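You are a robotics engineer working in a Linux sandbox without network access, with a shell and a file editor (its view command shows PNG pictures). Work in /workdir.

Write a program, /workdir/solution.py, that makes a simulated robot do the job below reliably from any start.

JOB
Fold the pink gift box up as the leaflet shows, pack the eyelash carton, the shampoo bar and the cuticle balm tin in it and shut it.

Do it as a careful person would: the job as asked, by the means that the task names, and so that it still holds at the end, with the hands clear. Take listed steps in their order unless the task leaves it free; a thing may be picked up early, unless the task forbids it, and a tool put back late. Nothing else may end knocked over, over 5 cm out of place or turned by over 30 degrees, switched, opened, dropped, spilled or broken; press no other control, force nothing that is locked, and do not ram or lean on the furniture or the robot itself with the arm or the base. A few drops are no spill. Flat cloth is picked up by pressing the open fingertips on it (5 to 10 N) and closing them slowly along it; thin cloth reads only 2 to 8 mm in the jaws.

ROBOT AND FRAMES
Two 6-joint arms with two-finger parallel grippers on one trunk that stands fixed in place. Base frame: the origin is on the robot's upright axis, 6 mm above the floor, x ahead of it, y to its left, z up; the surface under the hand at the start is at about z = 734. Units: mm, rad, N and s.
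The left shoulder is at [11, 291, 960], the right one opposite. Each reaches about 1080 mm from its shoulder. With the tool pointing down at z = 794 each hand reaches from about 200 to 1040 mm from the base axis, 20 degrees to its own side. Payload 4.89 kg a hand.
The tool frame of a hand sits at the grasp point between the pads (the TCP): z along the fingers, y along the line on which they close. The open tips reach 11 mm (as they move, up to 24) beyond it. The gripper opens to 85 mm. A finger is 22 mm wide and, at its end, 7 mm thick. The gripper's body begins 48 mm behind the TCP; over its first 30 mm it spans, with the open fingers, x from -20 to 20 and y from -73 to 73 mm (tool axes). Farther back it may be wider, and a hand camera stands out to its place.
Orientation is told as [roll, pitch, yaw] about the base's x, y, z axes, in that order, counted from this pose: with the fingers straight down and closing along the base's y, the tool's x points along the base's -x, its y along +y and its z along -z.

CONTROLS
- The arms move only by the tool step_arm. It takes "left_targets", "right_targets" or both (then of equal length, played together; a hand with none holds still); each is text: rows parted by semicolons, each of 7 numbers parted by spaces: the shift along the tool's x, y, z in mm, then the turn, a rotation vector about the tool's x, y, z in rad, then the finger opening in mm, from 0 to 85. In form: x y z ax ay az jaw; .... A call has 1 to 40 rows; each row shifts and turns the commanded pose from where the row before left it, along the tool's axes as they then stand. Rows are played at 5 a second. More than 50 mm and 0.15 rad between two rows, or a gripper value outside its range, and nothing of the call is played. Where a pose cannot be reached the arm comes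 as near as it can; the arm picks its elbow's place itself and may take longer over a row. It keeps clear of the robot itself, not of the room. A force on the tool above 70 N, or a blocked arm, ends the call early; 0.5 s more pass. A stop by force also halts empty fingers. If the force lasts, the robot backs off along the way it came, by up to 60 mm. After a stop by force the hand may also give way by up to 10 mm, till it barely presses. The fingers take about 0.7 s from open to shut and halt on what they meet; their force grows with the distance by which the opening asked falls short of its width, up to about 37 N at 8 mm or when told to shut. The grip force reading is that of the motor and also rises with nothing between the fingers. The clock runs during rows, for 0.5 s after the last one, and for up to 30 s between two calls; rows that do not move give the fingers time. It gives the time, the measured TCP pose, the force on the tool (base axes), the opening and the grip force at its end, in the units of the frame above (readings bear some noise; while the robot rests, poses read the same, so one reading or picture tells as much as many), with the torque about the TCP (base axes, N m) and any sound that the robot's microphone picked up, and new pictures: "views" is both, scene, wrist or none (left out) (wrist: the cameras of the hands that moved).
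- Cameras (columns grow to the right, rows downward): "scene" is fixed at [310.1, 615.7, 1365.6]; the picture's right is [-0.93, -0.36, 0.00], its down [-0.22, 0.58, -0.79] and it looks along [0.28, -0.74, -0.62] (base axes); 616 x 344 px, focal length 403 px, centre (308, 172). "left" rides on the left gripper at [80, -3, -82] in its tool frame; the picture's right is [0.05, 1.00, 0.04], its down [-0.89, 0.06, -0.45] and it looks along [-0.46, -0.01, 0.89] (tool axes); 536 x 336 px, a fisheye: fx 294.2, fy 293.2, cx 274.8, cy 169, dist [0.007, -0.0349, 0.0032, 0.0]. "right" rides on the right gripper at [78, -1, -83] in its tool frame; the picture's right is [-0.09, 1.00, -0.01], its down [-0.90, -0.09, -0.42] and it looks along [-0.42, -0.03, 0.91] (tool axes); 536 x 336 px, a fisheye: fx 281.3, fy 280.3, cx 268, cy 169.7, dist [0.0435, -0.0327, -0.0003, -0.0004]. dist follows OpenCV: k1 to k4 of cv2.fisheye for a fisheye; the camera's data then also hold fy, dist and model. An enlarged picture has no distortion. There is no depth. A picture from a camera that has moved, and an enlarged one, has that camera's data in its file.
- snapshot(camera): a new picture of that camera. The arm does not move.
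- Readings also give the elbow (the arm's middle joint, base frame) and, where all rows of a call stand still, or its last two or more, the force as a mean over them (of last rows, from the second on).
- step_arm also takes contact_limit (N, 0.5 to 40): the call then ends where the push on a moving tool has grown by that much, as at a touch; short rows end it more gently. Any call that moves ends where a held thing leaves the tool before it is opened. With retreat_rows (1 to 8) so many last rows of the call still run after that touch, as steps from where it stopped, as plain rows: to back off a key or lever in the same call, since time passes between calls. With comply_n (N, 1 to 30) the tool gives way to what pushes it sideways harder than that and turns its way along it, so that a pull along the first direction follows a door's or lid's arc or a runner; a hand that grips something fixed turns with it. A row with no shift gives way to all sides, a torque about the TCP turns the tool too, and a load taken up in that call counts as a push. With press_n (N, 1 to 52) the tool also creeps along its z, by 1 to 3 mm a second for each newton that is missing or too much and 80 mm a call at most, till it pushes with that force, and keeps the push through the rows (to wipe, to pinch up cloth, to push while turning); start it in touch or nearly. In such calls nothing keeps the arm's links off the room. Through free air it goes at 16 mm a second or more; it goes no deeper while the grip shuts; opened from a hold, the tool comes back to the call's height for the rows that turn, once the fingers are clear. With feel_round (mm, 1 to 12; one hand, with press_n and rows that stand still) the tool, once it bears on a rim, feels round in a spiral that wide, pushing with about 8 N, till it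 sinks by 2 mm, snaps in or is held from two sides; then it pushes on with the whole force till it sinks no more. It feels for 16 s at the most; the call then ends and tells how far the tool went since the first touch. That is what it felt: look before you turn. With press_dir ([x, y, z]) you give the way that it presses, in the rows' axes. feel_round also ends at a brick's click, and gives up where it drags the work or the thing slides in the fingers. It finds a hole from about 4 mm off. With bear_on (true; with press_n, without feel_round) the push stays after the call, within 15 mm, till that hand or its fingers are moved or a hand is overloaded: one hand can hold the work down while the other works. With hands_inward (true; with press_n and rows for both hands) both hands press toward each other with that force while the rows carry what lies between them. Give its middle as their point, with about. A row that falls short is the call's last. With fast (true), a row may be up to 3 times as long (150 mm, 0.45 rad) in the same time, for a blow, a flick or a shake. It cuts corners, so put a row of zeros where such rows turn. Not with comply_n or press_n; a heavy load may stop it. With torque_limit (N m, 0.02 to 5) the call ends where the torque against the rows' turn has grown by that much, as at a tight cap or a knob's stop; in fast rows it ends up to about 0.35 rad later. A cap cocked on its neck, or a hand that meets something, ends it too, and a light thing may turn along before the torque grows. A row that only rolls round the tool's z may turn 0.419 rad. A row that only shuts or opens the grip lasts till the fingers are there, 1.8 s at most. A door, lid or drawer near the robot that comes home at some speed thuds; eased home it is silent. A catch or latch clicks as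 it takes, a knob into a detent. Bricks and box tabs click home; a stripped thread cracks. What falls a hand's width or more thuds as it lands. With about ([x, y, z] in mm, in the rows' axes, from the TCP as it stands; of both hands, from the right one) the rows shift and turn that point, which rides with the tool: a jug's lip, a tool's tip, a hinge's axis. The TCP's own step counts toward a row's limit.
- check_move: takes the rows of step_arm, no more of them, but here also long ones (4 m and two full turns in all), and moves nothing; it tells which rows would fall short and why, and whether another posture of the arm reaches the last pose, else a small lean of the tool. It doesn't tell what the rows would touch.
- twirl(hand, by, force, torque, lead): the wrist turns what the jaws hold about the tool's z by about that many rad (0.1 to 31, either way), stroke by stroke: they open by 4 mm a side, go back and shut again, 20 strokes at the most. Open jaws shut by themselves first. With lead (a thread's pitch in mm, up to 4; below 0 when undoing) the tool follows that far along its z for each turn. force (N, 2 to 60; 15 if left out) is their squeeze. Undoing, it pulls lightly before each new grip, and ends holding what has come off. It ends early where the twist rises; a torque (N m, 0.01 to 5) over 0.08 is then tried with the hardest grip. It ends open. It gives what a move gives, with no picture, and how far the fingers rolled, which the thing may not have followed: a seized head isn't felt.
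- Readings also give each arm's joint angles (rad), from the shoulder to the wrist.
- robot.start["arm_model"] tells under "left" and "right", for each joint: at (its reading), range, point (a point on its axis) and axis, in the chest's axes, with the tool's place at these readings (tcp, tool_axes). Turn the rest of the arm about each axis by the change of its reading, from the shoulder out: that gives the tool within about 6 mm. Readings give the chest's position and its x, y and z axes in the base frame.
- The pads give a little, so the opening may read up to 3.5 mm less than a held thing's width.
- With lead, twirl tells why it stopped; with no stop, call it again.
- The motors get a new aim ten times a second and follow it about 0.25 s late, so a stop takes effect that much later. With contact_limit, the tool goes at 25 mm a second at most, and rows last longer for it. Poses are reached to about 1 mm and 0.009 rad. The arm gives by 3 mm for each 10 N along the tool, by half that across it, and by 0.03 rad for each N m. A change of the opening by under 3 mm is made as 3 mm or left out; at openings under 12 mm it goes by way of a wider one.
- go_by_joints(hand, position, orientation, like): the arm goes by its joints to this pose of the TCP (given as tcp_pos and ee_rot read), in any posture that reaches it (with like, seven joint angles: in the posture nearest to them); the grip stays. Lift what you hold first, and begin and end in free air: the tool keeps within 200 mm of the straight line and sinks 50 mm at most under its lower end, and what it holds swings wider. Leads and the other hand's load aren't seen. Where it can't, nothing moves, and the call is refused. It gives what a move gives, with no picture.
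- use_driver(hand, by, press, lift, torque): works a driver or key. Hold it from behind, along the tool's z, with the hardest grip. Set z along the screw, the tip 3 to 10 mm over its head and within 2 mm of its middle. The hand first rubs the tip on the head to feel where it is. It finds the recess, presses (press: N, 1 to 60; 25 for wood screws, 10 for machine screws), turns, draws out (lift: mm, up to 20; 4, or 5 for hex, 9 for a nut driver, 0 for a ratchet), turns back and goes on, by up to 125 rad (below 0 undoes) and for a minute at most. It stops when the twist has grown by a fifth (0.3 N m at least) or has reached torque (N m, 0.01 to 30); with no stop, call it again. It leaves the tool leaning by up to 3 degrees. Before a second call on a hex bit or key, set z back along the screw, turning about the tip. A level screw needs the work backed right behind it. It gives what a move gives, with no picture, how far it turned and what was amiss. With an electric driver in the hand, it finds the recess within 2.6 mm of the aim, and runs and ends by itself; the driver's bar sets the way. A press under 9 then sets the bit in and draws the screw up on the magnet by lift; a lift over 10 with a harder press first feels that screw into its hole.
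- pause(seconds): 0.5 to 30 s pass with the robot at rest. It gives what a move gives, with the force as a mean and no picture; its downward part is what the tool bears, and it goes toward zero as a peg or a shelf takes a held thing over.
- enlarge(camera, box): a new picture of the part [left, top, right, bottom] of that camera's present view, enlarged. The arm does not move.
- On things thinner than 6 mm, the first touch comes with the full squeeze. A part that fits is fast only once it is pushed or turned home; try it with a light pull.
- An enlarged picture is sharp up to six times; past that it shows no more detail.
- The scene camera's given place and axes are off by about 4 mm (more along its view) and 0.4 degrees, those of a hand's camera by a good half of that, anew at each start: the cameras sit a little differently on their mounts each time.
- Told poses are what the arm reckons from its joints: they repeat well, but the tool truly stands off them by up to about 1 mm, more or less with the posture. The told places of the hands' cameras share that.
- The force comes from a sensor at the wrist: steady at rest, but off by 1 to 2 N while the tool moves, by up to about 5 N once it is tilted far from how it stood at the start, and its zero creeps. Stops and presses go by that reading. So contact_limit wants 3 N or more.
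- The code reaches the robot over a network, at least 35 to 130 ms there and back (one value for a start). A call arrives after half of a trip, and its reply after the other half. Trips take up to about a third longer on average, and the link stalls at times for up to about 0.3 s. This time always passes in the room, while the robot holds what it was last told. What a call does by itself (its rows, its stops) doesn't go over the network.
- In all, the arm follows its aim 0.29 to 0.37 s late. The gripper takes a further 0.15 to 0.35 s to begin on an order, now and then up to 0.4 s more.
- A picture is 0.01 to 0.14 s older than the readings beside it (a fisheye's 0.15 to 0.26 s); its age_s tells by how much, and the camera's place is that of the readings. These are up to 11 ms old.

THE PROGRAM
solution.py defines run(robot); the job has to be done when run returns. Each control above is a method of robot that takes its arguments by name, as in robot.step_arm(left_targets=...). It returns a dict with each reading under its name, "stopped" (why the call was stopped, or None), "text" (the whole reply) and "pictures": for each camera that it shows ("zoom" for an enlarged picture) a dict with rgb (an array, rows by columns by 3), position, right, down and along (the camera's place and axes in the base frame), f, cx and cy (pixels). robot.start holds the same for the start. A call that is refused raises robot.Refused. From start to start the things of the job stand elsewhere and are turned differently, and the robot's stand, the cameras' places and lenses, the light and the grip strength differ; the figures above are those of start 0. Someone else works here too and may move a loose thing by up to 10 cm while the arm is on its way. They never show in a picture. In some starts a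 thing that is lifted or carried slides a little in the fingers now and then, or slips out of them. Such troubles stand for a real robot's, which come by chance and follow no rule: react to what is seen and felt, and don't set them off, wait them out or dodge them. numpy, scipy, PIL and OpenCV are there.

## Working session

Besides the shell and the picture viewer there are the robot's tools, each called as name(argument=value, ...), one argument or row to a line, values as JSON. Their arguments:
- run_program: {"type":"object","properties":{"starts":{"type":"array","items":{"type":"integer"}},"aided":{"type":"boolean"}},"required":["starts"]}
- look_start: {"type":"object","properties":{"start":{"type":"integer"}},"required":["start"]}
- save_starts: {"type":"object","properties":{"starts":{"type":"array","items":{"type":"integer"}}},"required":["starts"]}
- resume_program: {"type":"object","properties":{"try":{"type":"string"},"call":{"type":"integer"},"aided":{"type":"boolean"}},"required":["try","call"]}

Start 0 reads:
clock: 0.0
left_tcp_pos: [553.5, 90.3, 1012.3]
left_ee_rot: [-0.002, -0.002, 0.0]
left_contact_force: [0.0, 0.0, 0.0]
left_wrist_torque: [0.0, 0.0, 0.0]
left_gripper_width: 85.3
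left_finger_force: 0.1
left_joint angles: [0.361, 0.248, 0.0, 1.628, 1.878, 1.571, 0.361]
left_elbow: [155.0, 377.1, 1371.9]
right_tcp_pos: [541.0, -487.3, 978.2]
right_ee_rot: [0.0, 0.0, 0.0]
right_contact_force: [0.0, 0.0, 0.0]
right_wrist_torque: [0.0, 0.0, 0.0]
right_gripper_width: 85.3
right_finger_force: 0.0
right_joint angles: [-0.419, 0.026, 0.0, 1.977, 2.004, 1.571, -0.419]
right_elbow: [73.0, -417.9, 1385.0]
chest position: [0.1, -0.0, 959.9]
chest axes: [[1.0, 0.0002, 0.0], [-0.0002, 1.0, 0.0], [0.0, 0.0, 1.0]]
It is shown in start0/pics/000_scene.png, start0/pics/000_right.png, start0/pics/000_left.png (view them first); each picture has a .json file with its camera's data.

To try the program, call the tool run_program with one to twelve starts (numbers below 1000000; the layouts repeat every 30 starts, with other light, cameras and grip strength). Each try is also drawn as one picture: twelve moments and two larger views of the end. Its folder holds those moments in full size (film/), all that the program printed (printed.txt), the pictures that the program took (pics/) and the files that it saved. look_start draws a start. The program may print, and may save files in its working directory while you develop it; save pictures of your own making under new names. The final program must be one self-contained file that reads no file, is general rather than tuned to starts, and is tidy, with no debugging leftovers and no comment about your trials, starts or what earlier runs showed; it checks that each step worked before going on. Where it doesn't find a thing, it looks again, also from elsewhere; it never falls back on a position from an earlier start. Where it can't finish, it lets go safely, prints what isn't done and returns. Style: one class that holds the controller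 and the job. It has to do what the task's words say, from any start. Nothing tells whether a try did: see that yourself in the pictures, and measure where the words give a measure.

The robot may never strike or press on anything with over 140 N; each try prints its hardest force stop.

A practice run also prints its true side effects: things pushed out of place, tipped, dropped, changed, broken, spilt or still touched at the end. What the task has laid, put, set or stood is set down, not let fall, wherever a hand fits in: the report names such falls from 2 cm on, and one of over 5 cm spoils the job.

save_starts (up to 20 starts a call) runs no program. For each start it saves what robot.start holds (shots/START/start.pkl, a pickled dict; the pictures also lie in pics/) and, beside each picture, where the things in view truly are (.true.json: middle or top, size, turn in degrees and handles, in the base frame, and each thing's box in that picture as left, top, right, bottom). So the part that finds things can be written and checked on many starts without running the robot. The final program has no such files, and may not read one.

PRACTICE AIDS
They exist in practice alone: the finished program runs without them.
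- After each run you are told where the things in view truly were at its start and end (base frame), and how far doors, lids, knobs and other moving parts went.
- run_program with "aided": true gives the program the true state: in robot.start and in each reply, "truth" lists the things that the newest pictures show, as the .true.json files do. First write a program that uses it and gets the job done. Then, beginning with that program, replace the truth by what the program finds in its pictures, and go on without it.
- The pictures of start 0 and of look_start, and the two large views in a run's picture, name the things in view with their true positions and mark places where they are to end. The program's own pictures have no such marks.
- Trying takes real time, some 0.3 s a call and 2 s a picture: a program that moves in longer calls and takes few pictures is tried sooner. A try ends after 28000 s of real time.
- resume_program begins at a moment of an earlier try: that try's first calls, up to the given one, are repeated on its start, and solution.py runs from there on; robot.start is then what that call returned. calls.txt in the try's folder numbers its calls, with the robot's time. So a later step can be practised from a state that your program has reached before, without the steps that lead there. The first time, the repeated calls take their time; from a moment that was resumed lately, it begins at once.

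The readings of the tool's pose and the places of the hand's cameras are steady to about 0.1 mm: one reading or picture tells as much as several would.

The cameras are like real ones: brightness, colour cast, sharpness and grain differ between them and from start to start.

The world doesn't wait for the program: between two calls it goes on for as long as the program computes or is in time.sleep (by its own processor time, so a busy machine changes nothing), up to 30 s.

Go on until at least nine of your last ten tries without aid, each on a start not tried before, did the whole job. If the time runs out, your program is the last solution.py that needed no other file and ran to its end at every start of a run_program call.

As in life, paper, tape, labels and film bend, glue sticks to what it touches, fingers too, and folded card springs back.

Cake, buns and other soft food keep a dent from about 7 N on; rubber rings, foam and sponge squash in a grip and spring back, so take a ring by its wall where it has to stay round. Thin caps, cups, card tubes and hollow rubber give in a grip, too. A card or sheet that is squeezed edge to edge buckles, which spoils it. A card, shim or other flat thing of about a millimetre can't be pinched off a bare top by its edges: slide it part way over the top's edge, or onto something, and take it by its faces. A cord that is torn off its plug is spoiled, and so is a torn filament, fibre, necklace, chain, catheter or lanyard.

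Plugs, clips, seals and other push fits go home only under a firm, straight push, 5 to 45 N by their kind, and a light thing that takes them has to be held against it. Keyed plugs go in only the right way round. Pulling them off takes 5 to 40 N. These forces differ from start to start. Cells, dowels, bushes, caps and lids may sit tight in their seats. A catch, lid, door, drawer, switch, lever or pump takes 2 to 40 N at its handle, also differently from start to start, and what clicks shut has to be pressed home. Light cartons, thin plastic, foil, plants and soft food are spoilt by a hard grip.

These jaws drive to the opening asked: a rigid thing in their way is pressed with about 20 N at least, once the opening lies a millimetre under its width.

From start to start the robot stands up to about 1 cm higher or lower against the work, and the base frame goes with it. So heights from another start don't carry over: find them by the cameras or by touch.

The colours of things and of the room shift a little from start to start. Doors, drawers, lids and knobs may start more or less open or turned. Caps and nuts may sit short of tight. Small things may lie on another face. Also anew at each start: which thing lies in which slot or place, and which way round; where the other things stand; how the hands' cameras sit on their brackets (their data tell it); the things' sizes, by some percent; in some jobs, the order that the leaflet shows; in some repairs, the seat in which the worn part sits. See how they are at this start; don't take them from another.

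```bash
cd /workdir && ls -laR . | head -50 && cat start0/pics/*.json; nproc; free -g; python3 -V
```

```text
.:
total 16
drwxr-xr-x  4 agent agent 4096 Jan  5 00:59 .
drwxr-xr-x 22 root  root  4096 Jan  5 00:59 ..
drwxr-xr-x  2 agent agent 4096 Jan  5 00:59 pics
drwxr-xr-x  3 agent agent 4096 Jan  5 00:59 start0

./pics:
total 8
drwxr-xr-x 2 agent agent 4096 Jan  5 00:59 .
drwxr-xr-x 4 agent agent 4096 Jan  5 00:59 ..

./start0:
total 12
drwxr-xr-x 3 agent agent 4096 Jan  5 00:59 .
drwxr-xr-x 4 agent agent 4096 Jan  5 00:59 ..
drwxr-xr-x 2 agent agent 4096 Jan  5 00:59 pics

./start0/pics:
total 912
drwxr-xr-x 2 agent agent   4096 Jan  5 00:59 .
drwxr-xr-x 3 agent agent   4096 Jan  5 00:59 ..
-rw-r--r-- 1 agent agent    269 Jan  1  1970 000_left.json
-rw-r--r-- 1 agent agent 279074 Jan  1  1970 000_left.png
-rw-r--r-- 1 agent agent    276 Jan  1  1970 000_right.json
-rw-r--r-- 1 agent agent 260925 Jan  1  1970 000_right.png
-rw-r--r-- 1 agent agent    197 Jan  1  1970 000_scene.json
-rw-r--r-- 1 agent agent 365483 Jan  1  1970 000_scene.png
{"position": [473.0, 87.8, 1093.5], "right": [-0.0504, 0.9981, -0.0369], "down": [0.8886, 0.0617, 0.4544], "along": [0.4557, -0.0099, -0.8901], "f": 294.2, "cx": 274.8, "cy": 169.0, "fy": 293.2, "dist": [0.007, -0.0349, 0.0032, 0.0], "model": "fisheye", "age_s": 0.182}{"position": [461.2, -487.7, 1059.9], "right": [0.0912, 0.9958, 0.0086], "down": [0.9043, -0.0863, 0.4182], "along": [0.4171, -0.0303, -0.9083], "f": 281.3, "cx": 268.0, "cy": 169.7, "fy": 280.3, "dist": [0.0435, -0.0327, -0.0003, -0.0004], "model": "fisheye", "age_s": 0.235}{"position": [310.1, 615.7, 1365.6], "right": [-0.9336, -0.3582, 0.0], "down": [-0.2207, 0.5753, -0.7876], "along": [0.2821, -0.7353, -0.6162], "f": 403.3, "cx": 308.0, "cy": 172.0, "age_s": 0.062}2
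               total        used        free      shared  buff/cache   available
Mem:               3           0           3           0           0           3
Swap:              0           0           0
Python 3.13.15
```

View /workdir/start0/pics/000_scene.png

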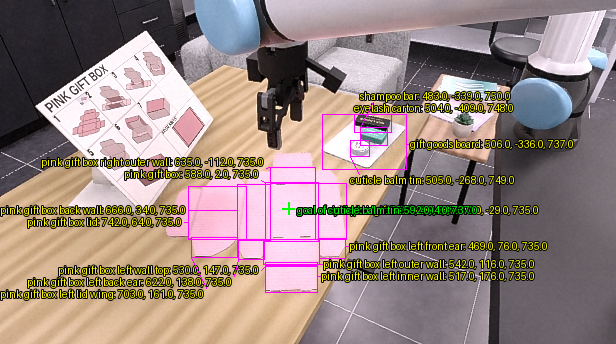

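View /workdir/start0/pics/000_right.png

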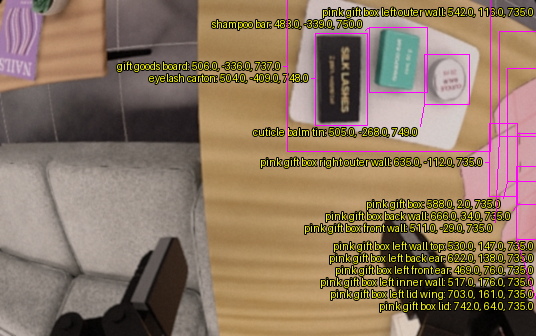

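View /workdir/start0/pics/000_left.png

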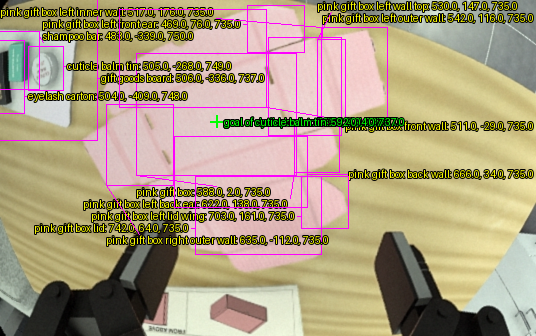

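save_starts(
  starts=[0,1,2,3,4,5,6,7,8,9,10,11,12,13,14,15,16,17,18,19],
)

```text
shots/0: start.pkl, pics/000_scene.true.json, pics/000_right.true.json, pics/000_left.true.json
shots/1: start.pkl, pics/000_scene.true.json, pics/000_right.true.json, pics/000_left.true.json
shots/2: start.pkl, pics/000_scene.true.json, pics/000_right.true.json, pics/000_left.true.json
shots/3: start.pkl, pics/000_scene.true.json, pics/000_right.true.json, pics/000_left.true.json
shots/4: start.pkl, pics/000_scene.true.json, pics/000_right.true.json, pics/000_left.true.json
shots/5: start.pkl, pics/000_scene.true.json, pics/000_right.true.json, pics/000_left.true.json
shots/6: start.pkl, pics/000_scene.true.json, pics/000_right.true.json, pics/000_left.true.json
shots/7: start.pkl, pics/000_scene.true.json, pics/000_right.true.json, pics/000_left.true.json
shots/8: start.pkl, pics/000_scene.true.json, pics/000_right.true.json, pics/000_left.true.json
shots/9: start.pkl, pics/000_scene.true.json, pics/000_right.true.json, pics/000_left.true.json
shots/10: start.pkl, pics/000_scene.true.json, pics/000_right.true.json, pics/000_left.true.json
shots/11: start.pkl, pics/000_scene.true.json, pics/000_right.true.json, pics/000_left.true.json
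shots/12: start.pkl, pics/000_scene.true.json, pics/000_right.true.json, pics/000_left.true.json
shots/13: start.pkl, pics/000_scene.true.json, pics/000_right.true.json, pics/000_left.true.json
shots/14: start.pkl, pics/000_scene.true.json, pics/000_right.true.json, pics/000_left.true.json
shots/15: start.pkl, pics/000_scene.true.json, pics/000_right.true.json, pics/000_left.true.json
shots/16: start.pkl, pics/000_scene.true.json, pics/000_right.true.json, pics/000_left.true.json
shots/17: start.pkl, pics/000_scene.true.json, pics/000_right.true.json, pics/000_left.true.json
shots/18: start.pkl, pics/000_scene.true.json, pics/000_right.true.json, pics/000_left.true.json
shots/19: start.pkl, pics/000_scene.true.json, pics/000_right.true.json, pics/000_left.true.json
```

```bash
cd /workdir && ls -R shots | head -40; cat shots/0/pics/*scene.true.json; pip list 2>/dev/null
```

```text
shots:
0
1
10
11
12
13
14
15
16
17
18
19
2
3
4
5
6
7
8
9

shots/0:
pics
start.pkl

shots/0/pics:
000_left.json
000_left.png
000_left.true.json
000_right.json
000_right.png
000_right.true.json
000_scene.json
000_scene.png
000_scene.true.json

shots/1:
pics
start.pkl
{"time_s": 0.0, "things": [{"name": "pink gift box", "centre": [588.0, 2.0, 735.0], "size": [186.0, 108.0, 3.0], "yaw": -68.0, "tilt": 0, "foot_top_z": [734.0, 737.0], "box": [265, 182, 318, 241]}, {"name": "eyelash carton", "centre": [504.0, -409.0, 748.0], "size": [97.0, 46.0, 16.0], "yaw": -2.0, "tilt": 0, "foot_top_z": [740.0, 756.0], "box": [354, 114, 391, 132]}, {"name": "pink gift box inside", "top": [592.0, 4.0, 737.0], "size": [142.0, 81.0], "yaw": -68.0}, {"name": "shampoo bar", "centre": [483.0, -339.0, 750.0], "size": [65.0, 44.0, 20.0], "yaw": 172.0, "tilt": 0, "foot_top_z": [740.0, 760.0], "box": [360, 127, 387, 145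]}, {"name": "cuticle balm tin", "centre": [505.0, -268.0, 749.0], "size": [52.0, 52.0, 17.0], "yaw": -82.0, "tilt": 0, "foot_top_z": [740.0, 757.0], "box": [350, 140, 369, 156]}, {"name": "pink gift box left outer wall", "centre": [542.0, 116.0, 735.0], "moves": "turns", "axis": [0.93, 0.38, 0.0], "pivot": [553.0, 89.0, 735.0], "now": -0.0, "shut_open": [90.0, 0.0], "box": [263, 239, 319, 264]}, {"name": "pink gift box left wall top", "centre": [530.0, 147.0, 735.0], "moves": "turns", "axis": [0.93, 0.38, 0.0], "pivot": [531.0, 143.0, 735.0], "now": 0.0, "shut_open": [90.0, 0.0], "box": [265, 262, 317, 266]}, {"name": "gift goods board", "centre": [506.0, -336.0, 737.0], "size": [148.0, 238.0, 6.0], "yaw": 166.0, "tilt": 0, "foot_top_z": [734.0, 740.0], "box": [322, 114, 406, 169]}, {"name": "pink gift box left back ear", "centre": [622.0, 138.0, 735.0], "handles": [[611.0, 154.0, 735.0]], "moves": "turns", "axis": [0.93, 0.38, 0.0], "pivot": [632.0, 117.0, 735.0], "now": 0.0, "shut_open": [90.0, 0.0], "box": [238, 239, 264, 259]}, {"name": "pink gift box left front ear", "centre": [469.0, 76.0, 735.0], "handles": [[466.0, 95.0, 735.0]], "moves": "turns", "axis": [0.93, 0.38, 0.0], "pivot": [476.0, 54.0, 735.0], "now": -0.0, "shut_open": [90.0, 0.0], "box": [319, 238, 345, 258]}, {"name": "pink gift box left inner wall", "centre": [517.0, 176.0, 735.0], "handles": [[509.0, 196.0, 735.0]], "moves": "turns", "axis": [0.93, 0.38, 0.0], "pivot": [528.0, 150.0, 735.0], "now": 0.0, "shut_open": [90.0, 0.0], "box": [265, 265, 317, 292]}, {"name": "pink gift box back wall", "centre": [666.0, 34.0, 735.0], "moves": "turns", "axis": [0.38, -0.93, 0.0], "pivot": [638.0, 22.0, 735.0], "now": -0.0, "shut_open": [90.0, 0.0], "box": [237, 184, 270, 240]}, {"name": "pink gift box front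 wall", "centre": [511.0, -29.0, 735.0], "moves": "turns", "axis": [-0.38, 0.93, 0.0], "pivot": [538.0, -18.0, 735.0], "now": 0.0, "shut_open": [90.0, 0.0], "box": [315, 183, 346, 239]}, {"name": "pink gift box left lid wing", "centre": [703.0, 161.0, 735.0], "handles": [[705.0, 184.0, 735.0]], "moves": "turns", "axis": [0.93, 0.38, 0.0], "pivot": [709.0, 140.0, 735.0], "now": 0.0, "shut_open": [90.0, 0.0], "box": [191, 237, 237, 257]}, {"name": "pink gift box lid", "centre": [742.0, 64.0, 735.0], "moves": "turns", "axis": [0.38, -0.93, 0.0], "pivot": [693.0, 45.0, 735.0], "now": -0.0, "shut_open": [90.0, 0.0], "box": [188, 186, 246, 239]}, {"name": "pink gift box right outer wall", "centre": [635.0, -112.0, 735.0], "moves": "turns", "axis": [-0.93, -0.38, 0.0], "pivot": [623.0, -84.0, 735.0], "now": -0.0, "shut_open": [90.0, 0.0], "box": [270, 167, 315, 183]}]}
```

```bash
cd /workdir && cat > tr.py <<'E'
import json,sys,glob
def truth(s):
    d={}
    for f in sorted(glob.glob(f'/workdir/shots/{s}/pics/*.true.json')):
        for t in json.load(open(f))['things']:
            d[t['name']]=t
    return d
if __name__=='__main__':
    for s in sys.argv[1:]:
        for k,t in sorted(truth(s).items()):
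            print({a:b for a,b in t.items() if a!='box'})
E
python3 tr.py 0 1; python3 - <<'E'
import pickle
d=pickle.load(open('/workdir/shots/0/start.pkl','rb'))
for k,v in d.items():
    if k!='pictures': print(k,v)
print({k:list(v) for k,v in d['pictures'].items()})
from tr import truth
for s in range(20):
    t=truth(s)
    print(s,[(t[n]['centre'],t[n]['size'],t[n]['yaw']) if n in t else None for n in ['pink gift box','eyelash carton','shampoo bar','cuticle balm tin','gift goods board']])
import cv2,scipy,numpy;print(cv2.__version__,scipy.__version__,numpy.__version__)
E
python3 -c "import matplotlib"; python3 -c "import mujoco"; which gcc
```

```text
{'name': 'cuticle balm tin', 'centre': [505.0, -268.0, 749.0], 'size': [52.0, 52.0, 17.0], 'yaw': -82.0, 'tilt': 0, 'foot_top_z': [740.0, 757.0]}
{'name': 'eyelash carton', 'centre': [504.0, -409.0, 748.0], 'size': [97.0, 46.0, 16.0], 'yaw': -2.0, 'tilt': 0, 'foot_top_z': [740.0, 756.0]}
{'name': 'gift goods board', 'centre': [506.0, -336.0, 737.0], 'size': [148.0, 238.0, 6.0], 'yaw': 166.0, 'tilt': 0, 'foot_top_z': [734.0, 740.0]}
{'name': 'pink gift box', 'centre': [588.0, 2.0, 735.0], 'size': [186.0, 108.0, 3.0], 'yaw': -68.0, 'tilt': 0, 'foot_top_z': [734.0, 737.0]}
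{'name': 'pink gift box back wall', 'centre': [666.0, 34.0, 735.0], 'moves': 'turns', 'axis': [0.38, -0.93, 0.0], 'pivot': [638.0, 22.0, 735.0], 'now': -0.0, 'shut_open': [90.0, 0.0]}
{'name': 'pink gift box front wall', 'centre': [511.0, -29.0, 735.0], 'moves': 'turns', 'axis': [-0.38, 0.93, 0.0], 'pivot': [538.0, -18.0, 735.0], 'now': 0.0, 'shut_open': [90.0, 0.0]}
{'name': 'pink gift box inside', 'top': [592.0, 4.0, 737.0], 'size': [142.0, 81.0], 'yaw': -68.0}
{'name': 'pink gift box left back ear', 'centre': [622.0, 138.0, 735.0], 'handles': [[611.0, 154.0, 735.0]], 'moves': 'turns', 'axis': [0.93, 0.38, 0.0], 'pivot': [632.0, 117.0, 735.0], 'now': 0.0, 'shut_open': [90.0, 0.0]}
{'name': 'pink gift box left front ear', 'centre': [469.0, 76.0, 735.0], 'handles': [[466.0, 95.0, 735.0]], 'moves': 'turns', 'axis': [0.93, 0.38, 0.0], 'pivot': [476.0, 54.0, 735.0], 'now': -0.0, 'shut_open': [90.0, 0.0]}
{'name': 'pink gift box left inner wall', 'centre': [517.0, 176.0, 735.0], 'handles': [[509.0, 196.0, 735.0]], 'moves': 'turns', 'axis': [0.93, 0.38, 0.0], 'pivot': [528.0, 150.0, 735.0], 'now': 0.0, 'shut_open': [90.0, 0.0]}
{'name': 'pink gift box left lid wing', 'centre': [703.0, 161.0, 735.0], 'handles': [[705.0, 184.0, 735.0]], 'moves': 'turns', 'axis': [0.93, 0.38, 0.0], 'pivot': [709.0, 140.0, 735.0], 'now': 0.0, 'shut_open': [90.0, 0.0]}
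{'name': 'pink gift box left outer wall', 'centre': [542.0, 116.0, 735.0], 'moves': 'turns', 'axis': [0.93, 0.38, 0.0], 'pivot': [553.0, 89.0, 735.0], 'now': -0.0, 'shut_open': [90.0, 0.0]}
{'name': 'pink gift box left wall top', 'centre': [530.0, 147.0, 735.0], 'moves': 'turns', 'axis': [0.93, 0.38, 0.0], 'pivot': [531.0, 143.0, 735.0], 'now': 0.0, 'shut_open': [90.0, 0.0]}
{'name': 'pink gift box lid', 'centre': [742.0, 64.0, 735.0], 'moves': 'turns', 'axis': [0.38, -0.93, 0.0], 'pivot': [693.0, 45.0, 735.0], 'now': -0.0, 'shut_open': [90.0, 0.0]}
{'name': 'pink gift box right outer wall', 'centre': [635.0, -112.0, 735.0], 'moves': 'turns', 'axis': [-0.93, -0.38, 0.0], 'pivot': [623.0, -84.0, 735.0], 'now': -0.0, 'shut_open': [90.0, 0.0]}
{'name': 'shampoo bar', 'centre': [483.0, -339.0, 750.0], 'size': [65.0, 44.0, 20.0], 'yaw': 172.0, 'tilt': 0, 'foot_top_z': [740.0, 760.0]}
{'name': 'cuticle balm tin', 'centre': [638.0, -400.0, 747.0], 'size': [49.0, 49.0, 18.0], 'yaw': 166.0, 'tilt': 0, 'foot_top_z': [738.0, 756.0]}
{'name': 'eyelash carton', 'centre': [660.0, -215.0, 746.0], 'size': [89.0, 43.0, 15.0], 'yaw': 178.0, 'tilt': 0, 'foot_top_z': [738.0, 754.0]}
{'name': 'gift goods board', 'centre': [650.0, -296.0, 735.0], 'size': [148.0, 252.0, 6.0], 'yaw': 0.0, 'tilt': 0, 'foot_top_z': [732.0, 738.0]}
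{'name': 'pink gift box', 'centre': [703.0, 63.0, 734.0], 'size': [186.0, 108.0, 3.0], 'yaw': -84.0, 'tilt': 0, 'foot_top_z': [732.0, 735.0]}
{'name': 'pink gift box back wall', 'centre': [786.0, 71.0, 734.0], 'moves': 'turns', 'axis': [0.1, -1.0, 0.0], 'pivot': [757.0, 68.0, 734.0], 'now': -0.0, 'shut_open': [90.0, 0.0]}
{'name': 'pink gift box front wall', 'centre': [620.0, 55.0, 734.0], 'moves': 'turns', 'axis': [-0.1, 1.0, 0.0], 'pivot': [649.0, 58.0, 734.0], 'now': 0.0, 'shut_open': [90.0, 0.0]}
{'name': 'pink gift box inside', 'top': [707.0, 64.0, 735.0], 'size': [142.0, 81.0], 'yaw': -84.0}
{'name': 'pink gift box left back ear', 'centre': [774.0, 184.0, 734.0], 'handles': [[768.0, 202.0, 734.0]], 'moves': 'turns', 'axis': [1.0, 0.1, 0.0], 'pivot': [778.0, 161.0, 734.0], 'now': 0.0, 'shut_open': [90.0, 0.0]}
{'name': 'pink gift box left front ear', 'centre': [610.0, 168.0, 734.0], 'handles': [[612.0, 187.0, 734.0]], 'moves': 'turns', 'axis': [1.0, 0.1, 0.0], 'pivot': [610.0, 144.0, 734.0], 'now': -0.0, 'shut_open': [90.0, 0.0]}
{'name': 'pink gift box left inner wall', 'centre': [685.0, 250.0, 734.0], 'handles': [[683.0, 272.0, 734.0]], 'moves': 'turns', 'axis': [1.0, 0.1, 0.0], 'pivot': [687.0, 221.0, 734.0], 'now': 0.0, 'shut_open': [90.0, 0.0]}
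{'name': 'pink gift box left outer wall', 'centre': [691.0, 186.0, 734.0], 'moves': 'turns', 'axis': [1.0, 0.1, 0.0], 'pivot': [694.0, 156.0, 734.0], 'now': -0.0, 'shut_open': [90.0, 0.0]}
{'name': 'pink gift box left wall top', 'centre': [688.0, 218.0, 734.0], 'moves': 'turns', 'axis': [1.0, 0.1, 0.0], 'pivot': [688.0, 215.0, 734.0], 'now': 0.0, 'shut_open': [90.0, 0.0]}
{'name': 'pink gift box right front ear', 'centre': [632.0, -58.0, 734.0], 'handles': [[638.0, -76.0, 734.0]], 'moves': 'turns', 'axis': [-1.0, -0.1, 0.0], 'pivot': [628.0, -35.0, 734.0], 'now': -0.0, 'shut_open': [90.0, 0.0]}
{'name': 'pink gift box right outer wall', 'centre': [715.0, -59.0, 734.0], 'moves': 'turns', 'axis': [-1.0, -0.1, 0.0], 'pivot': [712.0, -30.0, 734.0], 'now': -0.0, 'shut_open': [90.0, 0.0]}
{'name': 'pink gift box right wall top', 'centre': [718.0, -92.0, 734.0], 'moves': 'turns', 'axis': [-1.0, -0.1, 0.0], 'pivot': [718.0, -88.0, 734.0], 'now': 0.0, 'shut_open': [90.0, 0.0]}
{'name': 'shampoo bar', 'centre': [635.0, -294.0, 748.0], 'size': [68.0, 47.0, 20.0], 'yaw': -49.0, 'tilt': 0, 'foot_top_z': [738.0, 759.0]}
stopped None
text clock: 0.0
left_tcp_pos: [553.5, 90.3, 1012.3]
left_ee_rot: [-0.002, -0.002, 0.0]
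left_contact_force: [0.0, 0.0, 0.0]
left_wrist_torque: [0.0, 0.0, 0.0]
left_gripper_width: 85.3
left_finger_force: 0.1
left_joint angles: [0.361, 0.248, 0.0, 1.628, 1.878, 1.571, 0.361]
left_elbow: [155.0, 377.1, 1371.9]
right_tcp_pos: [541.0, -487.3, 978.2]
right_ee_rot: [0.0, 0.0, 0.0]
right_contact_force: [0.0, 0.0, 0.0]
right_wrist_torque: [0.0, 0.0, 0.0]
right_gripper_width: 85.3
right_finger_force: 0.0
right_joint angles: [-0.419, 0.026, 0.0, 1.977, 2.004, 1.571, -0.419]
right_elbow: [73.0, -417.9, 1385.0]
chest position: [0.1, -0.0, 959.9]
chest axes: [[1.0, 0.0002, 0.0], [-0.0002, 1.0, 0.0], [0.0, 0.0, 1.0]]
clock 0.0
left_tcp_pos [553.5, 90.3, 1012.3]
left_ee_rot [-0.002, -0.002, 0.0]
left_contact_force [0.0, 0.0, 0.0]
left_wrist_torque [0.0, 0.0, 0.0]
left_gripper_width 85.3
left_finger_force 0.1
left_joint angles [0.361, 0.248, 0.0, 1.628, 1.878, 1.571, 0.361]
left_elbow [155.0, 377.1, 1371.9]
right_tcp_pos [541.0, -487.3, 978.2]
right_ee_rot [0.0, 0.0, 0.0]
right_contact_force [0.0, 0.0, 0.0]
right_wrist_torque [0.0, 0.0, 0.0]
right_gripper_width 85.3
right_finger_force 0.0
right_joint angles [-0.419, 0.026, 0.0, 1.977, 2.004, 1.571, -0.419]
right_elbow [73.0, -417.9, 1385.0]
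chest position [0.1, -0.0, 959.9]
chest axes [[1.0, 0.0002, 0.0], [-0.0002, 1.0, 0.0], [0.0, 0.0, 1.0]]
arm_model {'left': {'at': [0.36111, 0.24731, 0.0, 1.62892, 1.87763, 1.57027, 0.36181], 'range': [[-2.96706, 2.96706], [-1.65806, 1.95477], [0.0, 0.0], [0.03491, 2.86234], [-1.15192, 4.76475], [-2.96706, 2.96706], [-3.05433, 3.05433]], 'point': [[60.0, 420.0, 0.0], [11.2, 290.9, 0.0], [11.2, 290.9, 0.0], [154.9, 376.7, 412.1], [504.6, 244.6, 294.2], [459.7, 125.8, 294.2], [553.4, 90.3, 194.3]], 'axis': [[0.0, 0.0, -1.0], [0.3534, 0.9355, 0.0], [0.0, 0.0, 0.0], [0.3534, 0.9355, 0.0], [-0.3534, -0.9355, 0.0], [0.9355, -0.3534, 0.0014], [-0.0011, 0.0009, 1.0]], 'slides': [False, False, False, False, False, False, False], 'tcp': [553.5, 90.2, 52.3], 'tool_axes': [[-1.0, -0.0006, -0.0011], [-0.0006, 1.0, -0.0009], [0.0011, -0.0009, -1.0]]}, 'right': {'at': [-0.41888, 0.02583, 0.0, 1.97798, 2.00346, 1.57132, -0.41836], 'range': [[-2.96706, 2.96706], [-1.65806, 1.95477], [0.0, 0.0], [0.03491, 2.86234], [-1.15192, 4.76475], [-2.96706, 2.96706], [-3.05433, 3.05433]], 'point': [[60.0, -420.0, 0.0], [116.1, -293.9, 0.0], [116.1, -293.9, 0.0], [72.9, -418.1, 424.9], [398.0, -562.8, 260.4], [449.6, -446.8, 260.4], [540.9, -487.5, 160.3]], 'axis': [[0.0, 0.0, 1.0], [0.4068, 0.9135, 0.0], [0.0, 0.0, 0.0], [0.4068, 0.9135, 0.0], [-0.4068, -0.9135, 0.0], [-0.9135, 0.4068, 0.0003], [-0.0004, -0.0003, -1.0]], 'slides': [False, False, False, False, False, False, False], 'tcp': [540.9, -487.6, 18.3], 'tool_axes': [[-1.0, 0.0006, 0.0004], [0.0006, 1.0, -0.0003], [-0.0004, -0.0003, -1.0]]}}
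{'scene': ['position', 'right', 'down', 'along', 'f', 'cx', 'cy', 'age_s', 'rgb'], 'right': ['position', 'right', 'down', 'along', 'f', 'cx', 'cy', 'fy', 'dist', 'model', 'age_s', 'rgb'], 'left': ['position', 'right', 'down', 'along', 'f', 'cx', 'cy', 'fy', 'dist', 'model', 'age_s', 'rgb']}
0 [([588.0, 2.0, 735.0], [186.0, 108.0, 3.0], -68.0), ([504.0, -409.0, 748.0], [97.0, 46.0, 16.0], -2.0), ([483.0, -339.0, 750.0], [65.0, 44.0, 20.0], 172.0), ([505.0, -268.0, 749.0], [52.0, 52.0, 17.0], -82.0), ([506.0, -336.0, 737.0], [148.0, 238.0, 6.0], 166.0)]
1 [([703.0, 63.0, 734.0], [186.0, 108.0, 3.0], -84.0), ([660.0, -215.0, 746.0], [89.0, 43.0, 15.0], 178.0), ([635.0, -294.0, 748.0], [68.0, 47.0, 20.0], -49.0), ([638.0, -400.0, 747.0], [49.0, 49.0, 18.0], 166.0), ([650.0, -296.0, 735.0], [148.0, 252.0, 6.0], 0.0)]
2 [([699.0, 273.0, 743.0], [186.0, 108.0, 3.0], -127.0), ([711.0, -15.0, 756.0], [97.0, 47.0, 17.0], -76.0), ([802.0, -49.0, 756.0], [74.0, 51.0, 18.0], -53.0), ([903.0, -28.0, 756.0], [52.0, 52.0, 17.0], 119.0), None]
3 [([561.0, 103.0, 749.0], [186.0, 108.0, 3.0], -119.0), ([641.0, -331.0, 760.0], [89.0, 42.0, 15.0], 148.0), ([673.0, -266.0, 762.0], [66.0, 45.0, 19.0], 174.0), ([696.0, -156.0, 761.0], [52.0, 52.0, 16.0], 27.0), ([671.0, -250.0, 750.0], [139.0, 244.0, 6.0], 168.0)]
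4 [([673.0, 232.0, 734.0], [186.0, 108.0, 3.0], -59.0), ([827.0, -125.0, 746.0], [89.0, 43.0, 16.0], 161.0), ([799.0, -195.0, 748.0], [67.0, 46.0, 20.0], -139.0), ([794.0, -270.0, 747.0], [46.0, 46.0, 17.0], -64.0), ([813.0, -204.0, 735.0], [149.0, 244.0, 6.0], -10.0)]
5 [([569.0, 214.0, 747.0], [186.0, 108.0, 3.0], -119.0), ([617.0, -182.0, 759.0], [91.0, 43.0, 17.0], 100.0), ([646.0, -264.0, 760.0], [76.0, 52.0, 19.0], -167.0), ([661.0, -366.0, 759.0], [52.0, 52.0, 17.0], -3.0), ([642.0, -265.0, 748.0], [143.0, 262.0, 6.0], 17.0)]
6 [([668.0, 103.0, 743.0], [186.0, 108.0, 3.0], -109.0), ([748.0, -250.0, 755.0], [92.0, 44.0, 16.0], -14.0), ([656.0, -253.0, 757.0], [70.0, 48.0, 20.0], 79.0), ([578.0, -185.0, 756.0], [52.0, 52.0, 17.0], 178.0), ([665.0, -228.0, 745.0], [132.0, 262.0, 6.0], -104.0)]
7 [([696.0, -41.0, 745.0], [186.0, 108.0, 3.0], -68.0), ([650.0, -320.0, 757.0], [97.0, 46.0, 15.0], 119.0), ([625.0, -402.0, 759.0], [66.0, 45.0, 20.0], 121.0), ([592.0, -471.0, 757.0], [48.0, 48.0, 16.0], 121.0), ([633.0, -403.0, 746.0], [133.0, 265.0, 6.0], -18.0)]
8 [([690.0, -198.0, 745.0], [186.0, 108.0, 3.0], -108.0), ([737.0, -479.0, 758.0], [100.0, 48.0, 15.0], -34.0), ([697.0, -533.0, 760.0], [75.0, 51.0, 20.0], 142.0), ([655.0, -589.0, 759.0], [48.0, 48.0, 18.0], -106.0), ([707.0, -538.0, 747.0], [149.0, 234.0, 6.0], -33.0)]
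9 [([566.0, -2.0, 751.0], [186.0, 108.0, 3.0], -72.0), ([479.0, -273.0, 764.0], [99.0, 47.0, 16.0], -138.0), ([544.0, -312.0, 765.0], [67.0, 46.0, 19.0], 135.0), ([618.0, -364.0, 765.0], [50.0, 50.0, 18.0], 21.0), None]
10 [([668.0, 1.0, 742.0], [186.0, 108.0, 3.0], -84.0), ([547.0, -307.0, 754.0], [100.0, 48.0, 15.0], -86.0), ([642.0, -318.0, 756.0], [72.0, 49.0, 18.0], -88.0), ([708.0, -327.0, 756.0], [49.0, 49.0, 18.0], 59.0), ([640.0, -314.0, 744.0], [142.0, 238.0, 6.0], 95.0)]
11 [([550.0, 345.0, 750.0], [186.0, 108.0, 3.0], -96.0), ([667.0, -172.0, 762.0], [103.0, 49.0, 15.0], 57.0), ([602.0, -151.0, 763.0], [72.0, 49.0, 18.0], 52.0), ([566.0, -84.0, 763.0], [53.0, 53.0, 17.0], -72.0), ([611.0, -133.0, 751.0], [131.0, 232.0, 6.0], -132.0)]
12 [([670.0, -140.0, 749.0], [186.0, 108.0, 3.0], -150.0), ([510.0, -405.0, 762.0], [92.0, 44.0, 16.0], 48.0), ([603.0, -445.0, 764.0], [70.0, 48.0, 19.0], -171.0), ([625.0, -511.0, 762.0], [51.0, 51.0, 16.0], 41.0), ([582.0, -458.0, 751.0], [149.0, 258.0, 6.0], 39.0)]
13 [([414.0, 444.0, 737.0], [186.0, 108.0, 3.0], -111.0), ([671.0, -71.0, 751.0], [100.0, 48.0, 16.0], 4.0), ([653.0, 6.0, 752.0], [69.0, 48.0, 18.0], -80.0), ([657.0, 106.0, 752.0], [50.0, 50.0, 18.0], 27.0), ([668.0, 15.0, 739.0], [139.0, 243.0, 6.0], -174.0)]
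14 [([594.0, 345.0, 738.0], [186.0, 108.0, 3.0], -51.0), ([746.0, -60.0, 751.0], [104.0, 50.0, 15.0], 71.0), ([685.0, -33.0, 752.0], [66.0, 45.0, 18.0], -120.0), ([606.0, 23.0, 752.0], [53.0, 53.0, 18.0], 156.0), ([693.0, -14.0, 740.0], [136.0, 233.0, 6.0], -118.0)]
15 [([564.0, 13.0, 739.0], [186.0, 108.0, 3.0], -57.0), ([571.0, -372.0, 751.0], [104.0, 50.0, 16.0], -174.0), ([524.0, -285.0, 753.0], [69.0, 47.0, 20.0], -8.0), ([493.0, -221.0, 751.0], [46.0, 46.0, 17.0], 109.0), ([546.0, -301.0, 740.0], [145.0, 242.0, 6.0], -155.0)]
16 [([627.0, 118.0, 740.0], [186.0, 108.0, 3.0], -88.0), ([752.0, -147.0, 753.0], [94.0, 45.0, 17.0], -173.0), ([760.0, -217.0, 754.0], [74.0, 51.0, 19.0], -5.0), ([792.0, -305.0, 754.0], [51.0, 51.0, 18.0], -166.0), None]
17 [([568.0, -23.0, 750.0], [186.0, 108.0, 3.0], -66.0), ([436.0, -352.0, 763.0], [102.0, 49.0, 17.0], 92.0), ([534.0, -346.0, 764.0], [75.0, 51.0, 20.0], -124.0), ([615.0, -328.0, 763.0], [53.0, 53.0, 17.0], 25.0), None]
18 [([744.0, 232.0, 740.0], [186.0, 108.0, 3.0], -106.0), ([775.0, -252.0, 753.0], [96.0, 46.0, 16.0], 62.0), ([687.0, -209.0, 754.0], [74.0, 51.0, 18.0], -69.0), ([578.0, -186.0, 754.0], [50.0, 50.0, 18.0], 79.0), ([679.0, -226.0, 742.0], [146.0, 269.0, 6.0], -109.0)]
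19 [([706.0, 294.0, 732.0], [186.0, 108.0, 3.0], -106.0), ([634.0, -67.0, 746.0], [90.0, 43.0, 17.0], 162.0), ([709.0, -106.0, 747.0], [67.0, 46.0, 20.0], -118.0), ([789.0, -108.0, 746.0], [46.0, 46.0, 17.0], -172.0), ([716.0, -88.0, 734.0], [144.0, 259.0, 6.0], 76.0)]
4.12.0 1.16.1 2.3.5Traceback (most recent call last):
  File "<string>", line 1, in <module>
    import matplotlib
ModuleNotFoundError: No module named 'matplotlib'
which: no gcc in (/usr/local/sbin:/usr/local/bin:/usr/sbin:/usr/bin:/sbin:/bin)
```

```bash
cd /workdir && python3 - <<'E'
from PIL import Image
W=Image.new('RGB',(616*3,344*4))
for i in range(12):
    W.paste(Image.open(f'shots/{i}/pics/000_scene.png'),(616*(i%3),344*(i//3)))
W.save('pics/m.png')
E
```

```text
(no output)
```

View /workdir/pics/m.png

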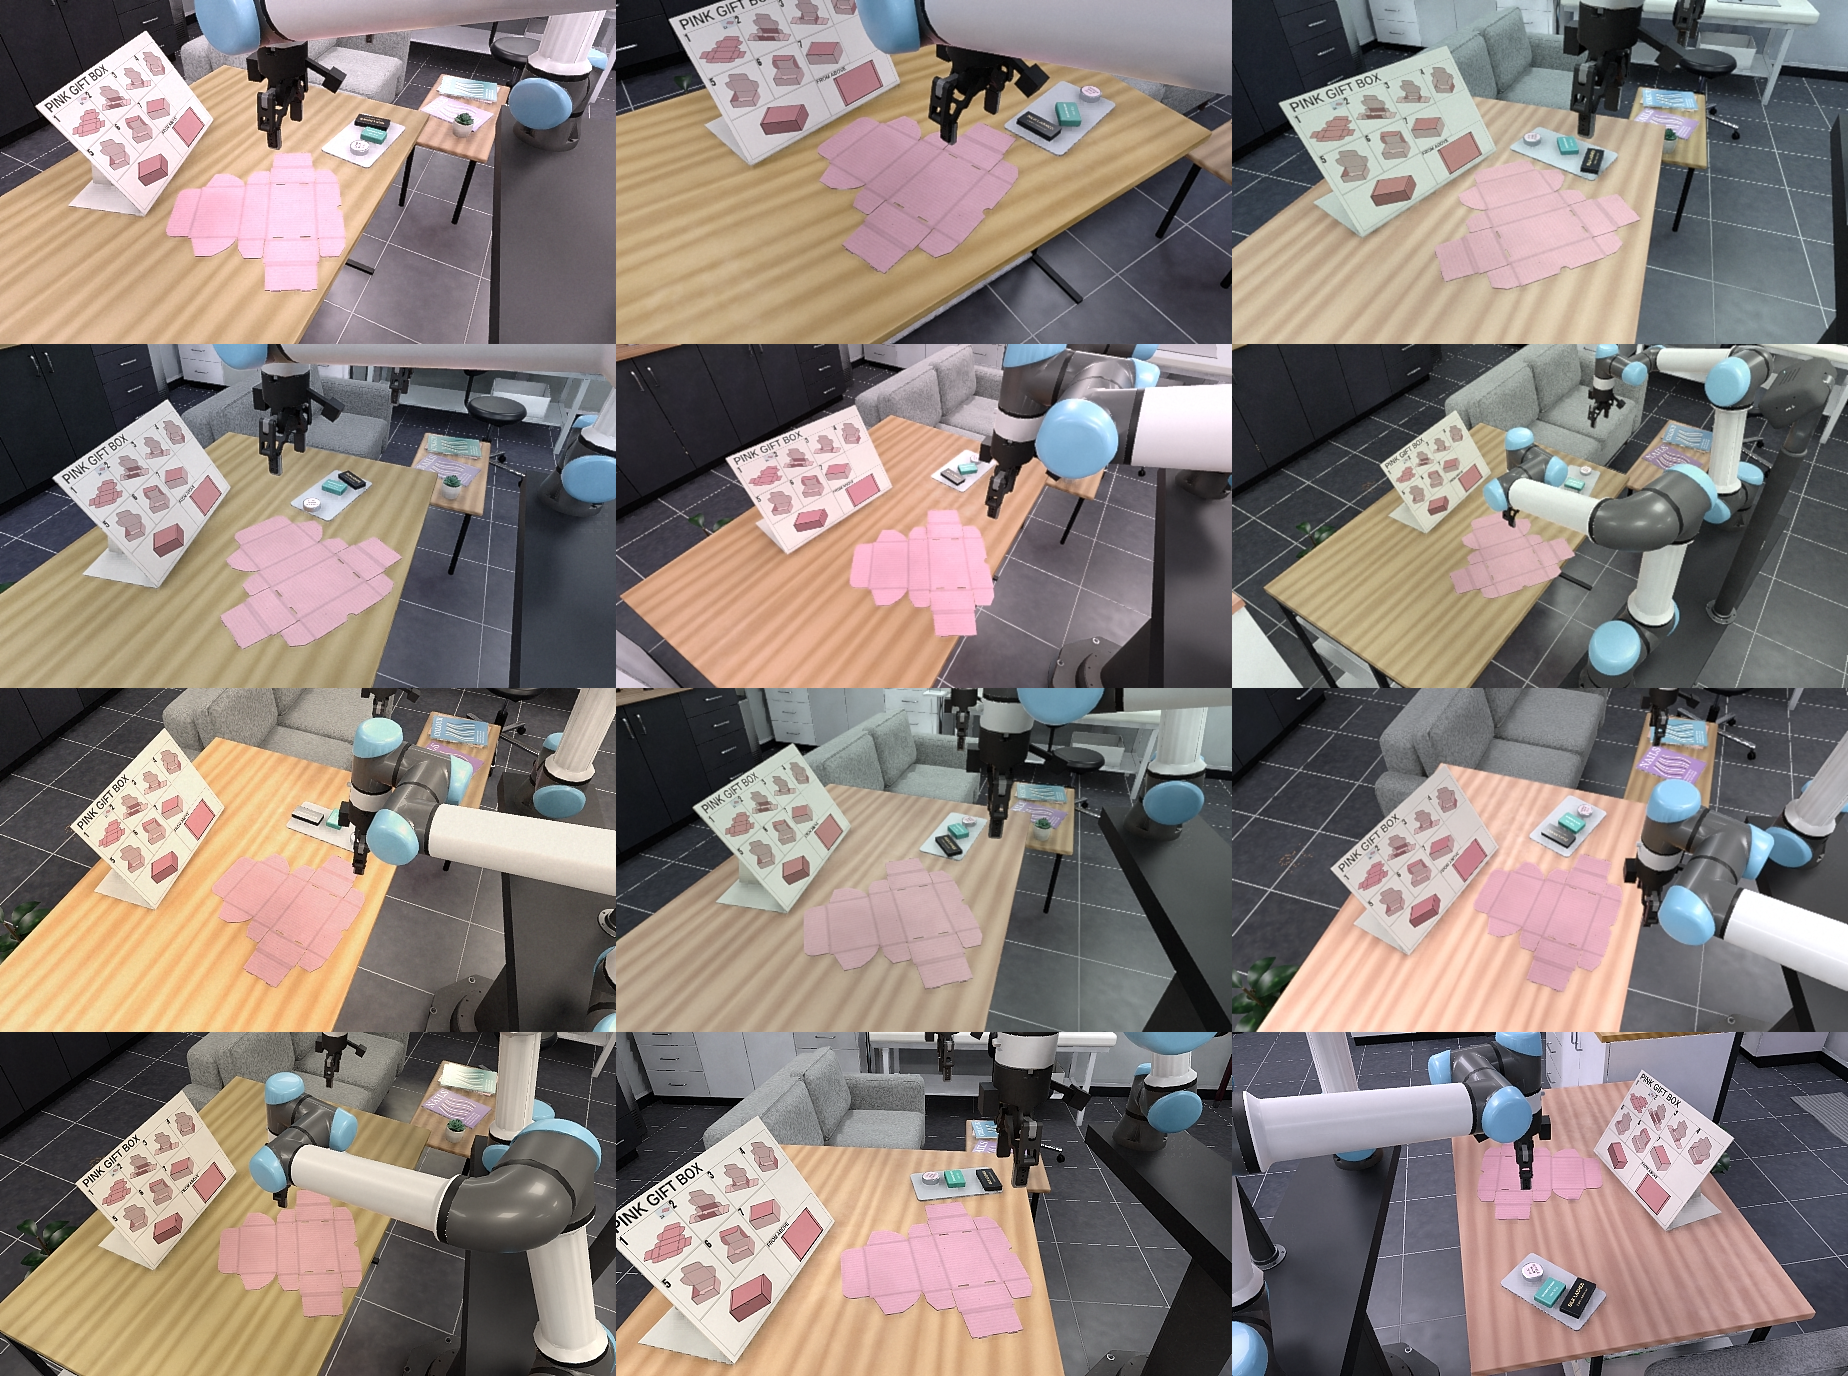

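```bash
cd /workdir && cat > solution.py <<'E'
from PIL import Image
def run(robot):
    boxes={'a':[0,80,230,335],'b':[10,150,130,240],'c':[90,100,200,190],'d':[50,190,160,280],'e':[110,160,225,250],'f':[90,215,190,300],'g':[215,160,445,315]}
    for k,b in boxes.items():
        r=robot.enlarge(camera='scene',box=b)
        print(r['text'],{a:v for a,v in r['pictures']['zoom'].items() if a!='rgb'},r['pictures']['zoom']['rgb'].shape)
        print(r.get('truth'))
E
```

```text
(no output)
```

run_program(
  starts=[10],
  aided=true,
)

```text
start 10: the program ran to its end; ended at 1 s after 7 calls; force stops 0; side effects: none; picture: runs/002_start10/film.png
truly, at the start (base frame, mm): pink gift box middle [668.0, 1.0, 742.0], turned -84.0 degrees; eyelash carton middle [547.0, -307.0, 754.0], turned -86.0 degrees; pink gift box inside top [672.0, 2.0, 743.0], turned -84.0 degrees; shampoo bar middle [642.0, -318.0, 756.0], turned -88.0 degrees; cuticle balm tin middle [708.0, -327.0, 756.0], turned 59.0 degrees; gift goods board middle [640.0, -314.0, 744.0], turned 95.0 degrees; pink gift box left wall top middle [653.0, 156.0, 742.0], turned to 0.0 degrees (shut 90.0, open 0.0); pink gift box left inner wall middle [650.0, 189.0, 742.0], turned to 0.0 degrees (shut 90.0, open 0.0); pink gift box left outer wall middle [656.0, 124.0, 742.0], turned to -0.0 degrees (shut 90.0, open 0.0); pink gift box left front ear middle [575.0, 106.0, 742.0], turned to -0.0 degrees (shut 90.0, open 0.0); pink gift box left back ear middle [739.0, 122.0, 742.0], turned to 0.0 degrees (shut 90.0, open 0.0); pink gift box left lid wing middle [823.0, 120.0, 742.0], turned to 0.0 degrees (shut 90.0, open 0.0); pink gift box front wall middle [585.0, -7.0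, 742.0], turned to 0.0 degrees (shut 90.0, open 0.0); pink gift box right inner wall middle [686.0, -186.0, 742.0], turned to 0.0 degrees (shut 90.0, open 0.0); pink gift box back wall middle [751.0, 9.0, 742.0], turned to -0.0 degrees (shut 90.0, open 0.0); pink gift box right wall top middle [683.0, -154.0, 742.0], turned to 0.0 degrees (shut 90.0, open 0.0)
truly, at the end (base frame, mm): pink gift box middle [668.0, 1.0, 742.0], turned -84.0 degrees; eyelash carton middle [547.0, -307.0, 754.0], turned -86.0 degrees; pink gift box inside top [672.0, 2.0, 743.0], turned -84.0 degrees; shampoo bar middle [642.0, -318.0, 756.0], turned -88.0 degrees; cuticle balm tin middle [708.0, -327.0, 756.0], turned 59.0 degrees; gift goods board middle [640.0, -314.0, 744.0], turned 95.0 degrees; pink gift box left wall top middle [653.0, 156.0, 742.0], turned to 0.0 degrees (shut 90.0, open 0.0); pink gift box left inner wall middle [650.0, 189.0, 742.0], turned to 0.0 degrees (shut 90.0, open 0.0); pink gift box left outer wall middle [656.0, 124.0, 742.0], turned to -0.0 degrees (shut 90.0, open 0.0); pink gift box left front ear middle [575.0, 106.0, 742.0], turned to -0.0 degrees (shut 90.0, open 0.0); pink gift box left back ear middle [739.0, 122.0, 742.0], turned to 0.0 degrees (shut 90.0, open 0.0); pink gift box left lid wing middle [823.0, 120.0, 742.0], turned to 0.0 degrees (shut 90.0, open 0.0); pink gift box front wall middle [585.0, -7.0, 742.0], turned to 0.0 degrees (shut 90.0, open 0.0); pink gift box right inner wall middle [686.0, -186.0, 742.0], turned to 0.0 degrees (shut 90.0, open 0.0); pink gift box back wall middle [751.0, 9.0, 742.0], turned to -0.0 degrees (shut 90.0, open 0.0); pink gift box right wall top middle [683.0, -154.0, 742.0], turned to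 0.0 degrees (shut 90.0, open 0.0)
truly, parts that move: pink gift box left wall top turns from 90 (shut) to 0 (open) degrees: 0 at the start, 0 to 0 on the way, 0 at the end; pink gift box left inner wall turns from 90 (shut) to 0 (open) degrees: 0 at the start, 0 to 0 on the way, 0 at the end; pink gift box left outer wall turns from 90 (shut) to 0 (open) degrees: -0 at the start, -0 to -0 on the way, -0 at the end; pink gift box left front ear turns from 90 (shut) to 0 (open) degrees: -0 at the start, -0 to -0 on the way, -0 at the end; pink gift box left back ear turns from 90 (shut) to 0 (open) degrees: 0 at the start, 0 to 0 on the way, 0 at the end; pink gift box left lid wing turns from 90 (shut) to 0 (open) degrees: 0 at the start, 0 to 0 on the way, 0 at the end; pink gift box front wall turns from 90 (shut) to 0 (open) degrees: 0 at the start, 0 to 0 on the way, 0 at the end; pink gift box right inner wall turns from 90 (shut) to 0 (open) degrees: 0 at the start, 0 to 0 on the way, 0 at the end
 -84.0}, {'name': 'shampoo bar', 'centre': [642.0, -318.0, 756.0], 'size': [72.0, 49.0, 18.0], 'yaw': -88.0, 'tilt': 0, 'foot_top_z': [747.0, 765.0]}, {'name': 'cuticle balm tin', 'centre': [708.0, -327.0, 756.0], 'size': [49.0, 49.0, 18.0], 'yaw': 59.0, 'tilt': 0, 'foot_top_z': [747.0, 765.0]}, {'name': 'gift goods board', 'centre': [640.0, -314.0, 744.0], 'size': [142.0, 238.0, 6.0], 'yaw': 95.0, 'tilt': 0, 'foot_top_z': [740.0, 747.0]}, {'name': 'pink gift box left wall top', 'centre': [653.0, 156.0, 742.0], 'moves': 'turns', 'axis': [1.0, 0.1, 0.0], 'pivot': [653.0, 153.0, 742.0], 'now': 0.0, 'shut_open': [90.0, 0.0]}, {'name': 'pink gift box left inner wall', 'centre': [650.0, 189.0, 742.0], 'handles': [[647.0, 210.0, 742.0]], 'moves': 'turns', 'axis': [1.0, 0.1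, 0.0], 'pivot': [652.0, 160.0, 742.0], 'now': 0.0, 'shut_open': [90.0, 0.0]}, {'name': 'pink gift box left outer wall', 'centre': [656.0, 124.0, 742.0], 'moves': 'turns', 'axis': [1.0, 0.1, 0.0], 'pivot': [659.0, 94.0, 742.0], 'now': -0.0, 'shut_open': [90.0, 0.0]}, {'name': 'pink gift box left front ear', 'centre': [575.0, 106.0, 742.0], 'handles': [[577.0, 125.0, 742.0]], 'moves': 'turns', 'axis': [1.0, 0.1, 0.0], 'pivot': [575.0, 83.0, 742.0], 'now': -0.0, 'shut_open': [90.0, 0.0]}, {'name': 'pink gift box left back ear', 'centre': [739.0, 122.0, 742.0], 'handles': [[733.0, 140.0, 742.0]], 'moves': 'turns', 'axis': [1.0, 0.1, 0.0], 'pivot': [743.0, 99.0, 742.0], 'now': 0.0, 'shut_open': [90.0, 0.0]}, {'name': 'pink gift box left lid wing', 'centre': [823.0, 120.0, 742.0], 'handles': [[832.0, 142.0, 742.0]], 'moves': 'turns', 'axis': [1.0, 0.1, 0.0], 'pivot': [823.0, 99.0, 742.0], 'now': 0.0, 'shut_open': [90.0, 0.0]}, {'name': 'pink gift box front wall', 'centre': [585.0, -7.0, 742.0], 'moves': 'turns', 'axis': [-0.1, 1.0, 0.0], 'pivot': [614.0, -4.0, 742.0], 'now': 0.0, 'shut_open': [90.0, 0.0]}, {'name': 'pink gift box right inner wall', 'centre': [686.0, -186.0, 742.0], 'handles': [[688.0, -207.0, 742.0]], 'moves': 'turns', 'axis': [-1.0, -0.1, 0.0], 'pivot': [683.0, -157.0, 742.0], 'now': 0.0, 'shut_open': [90.0, 0.0]}, {'name': 'pink gift box back wall', 'centre': [751.0, 9.0, 742.0], 'moves': 'turns', 'axis': [0.1, -1.0, 0.0], 'pivot': [722.0, 7.0, 742.0], 'now': -0.0, 'shut_open': [90.0, 0.0]}, {'name': 'pink gift box right wall top', 'centre': [683.0, -154.0, 742.0], 'moves': 'turns', 'axis': [-1.0, -0.1, 0.0], 'pivot': [683.0, -150.0, 742.0], 'now': 0.0, 'shut_open': [90.0, 0.0]}]
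```

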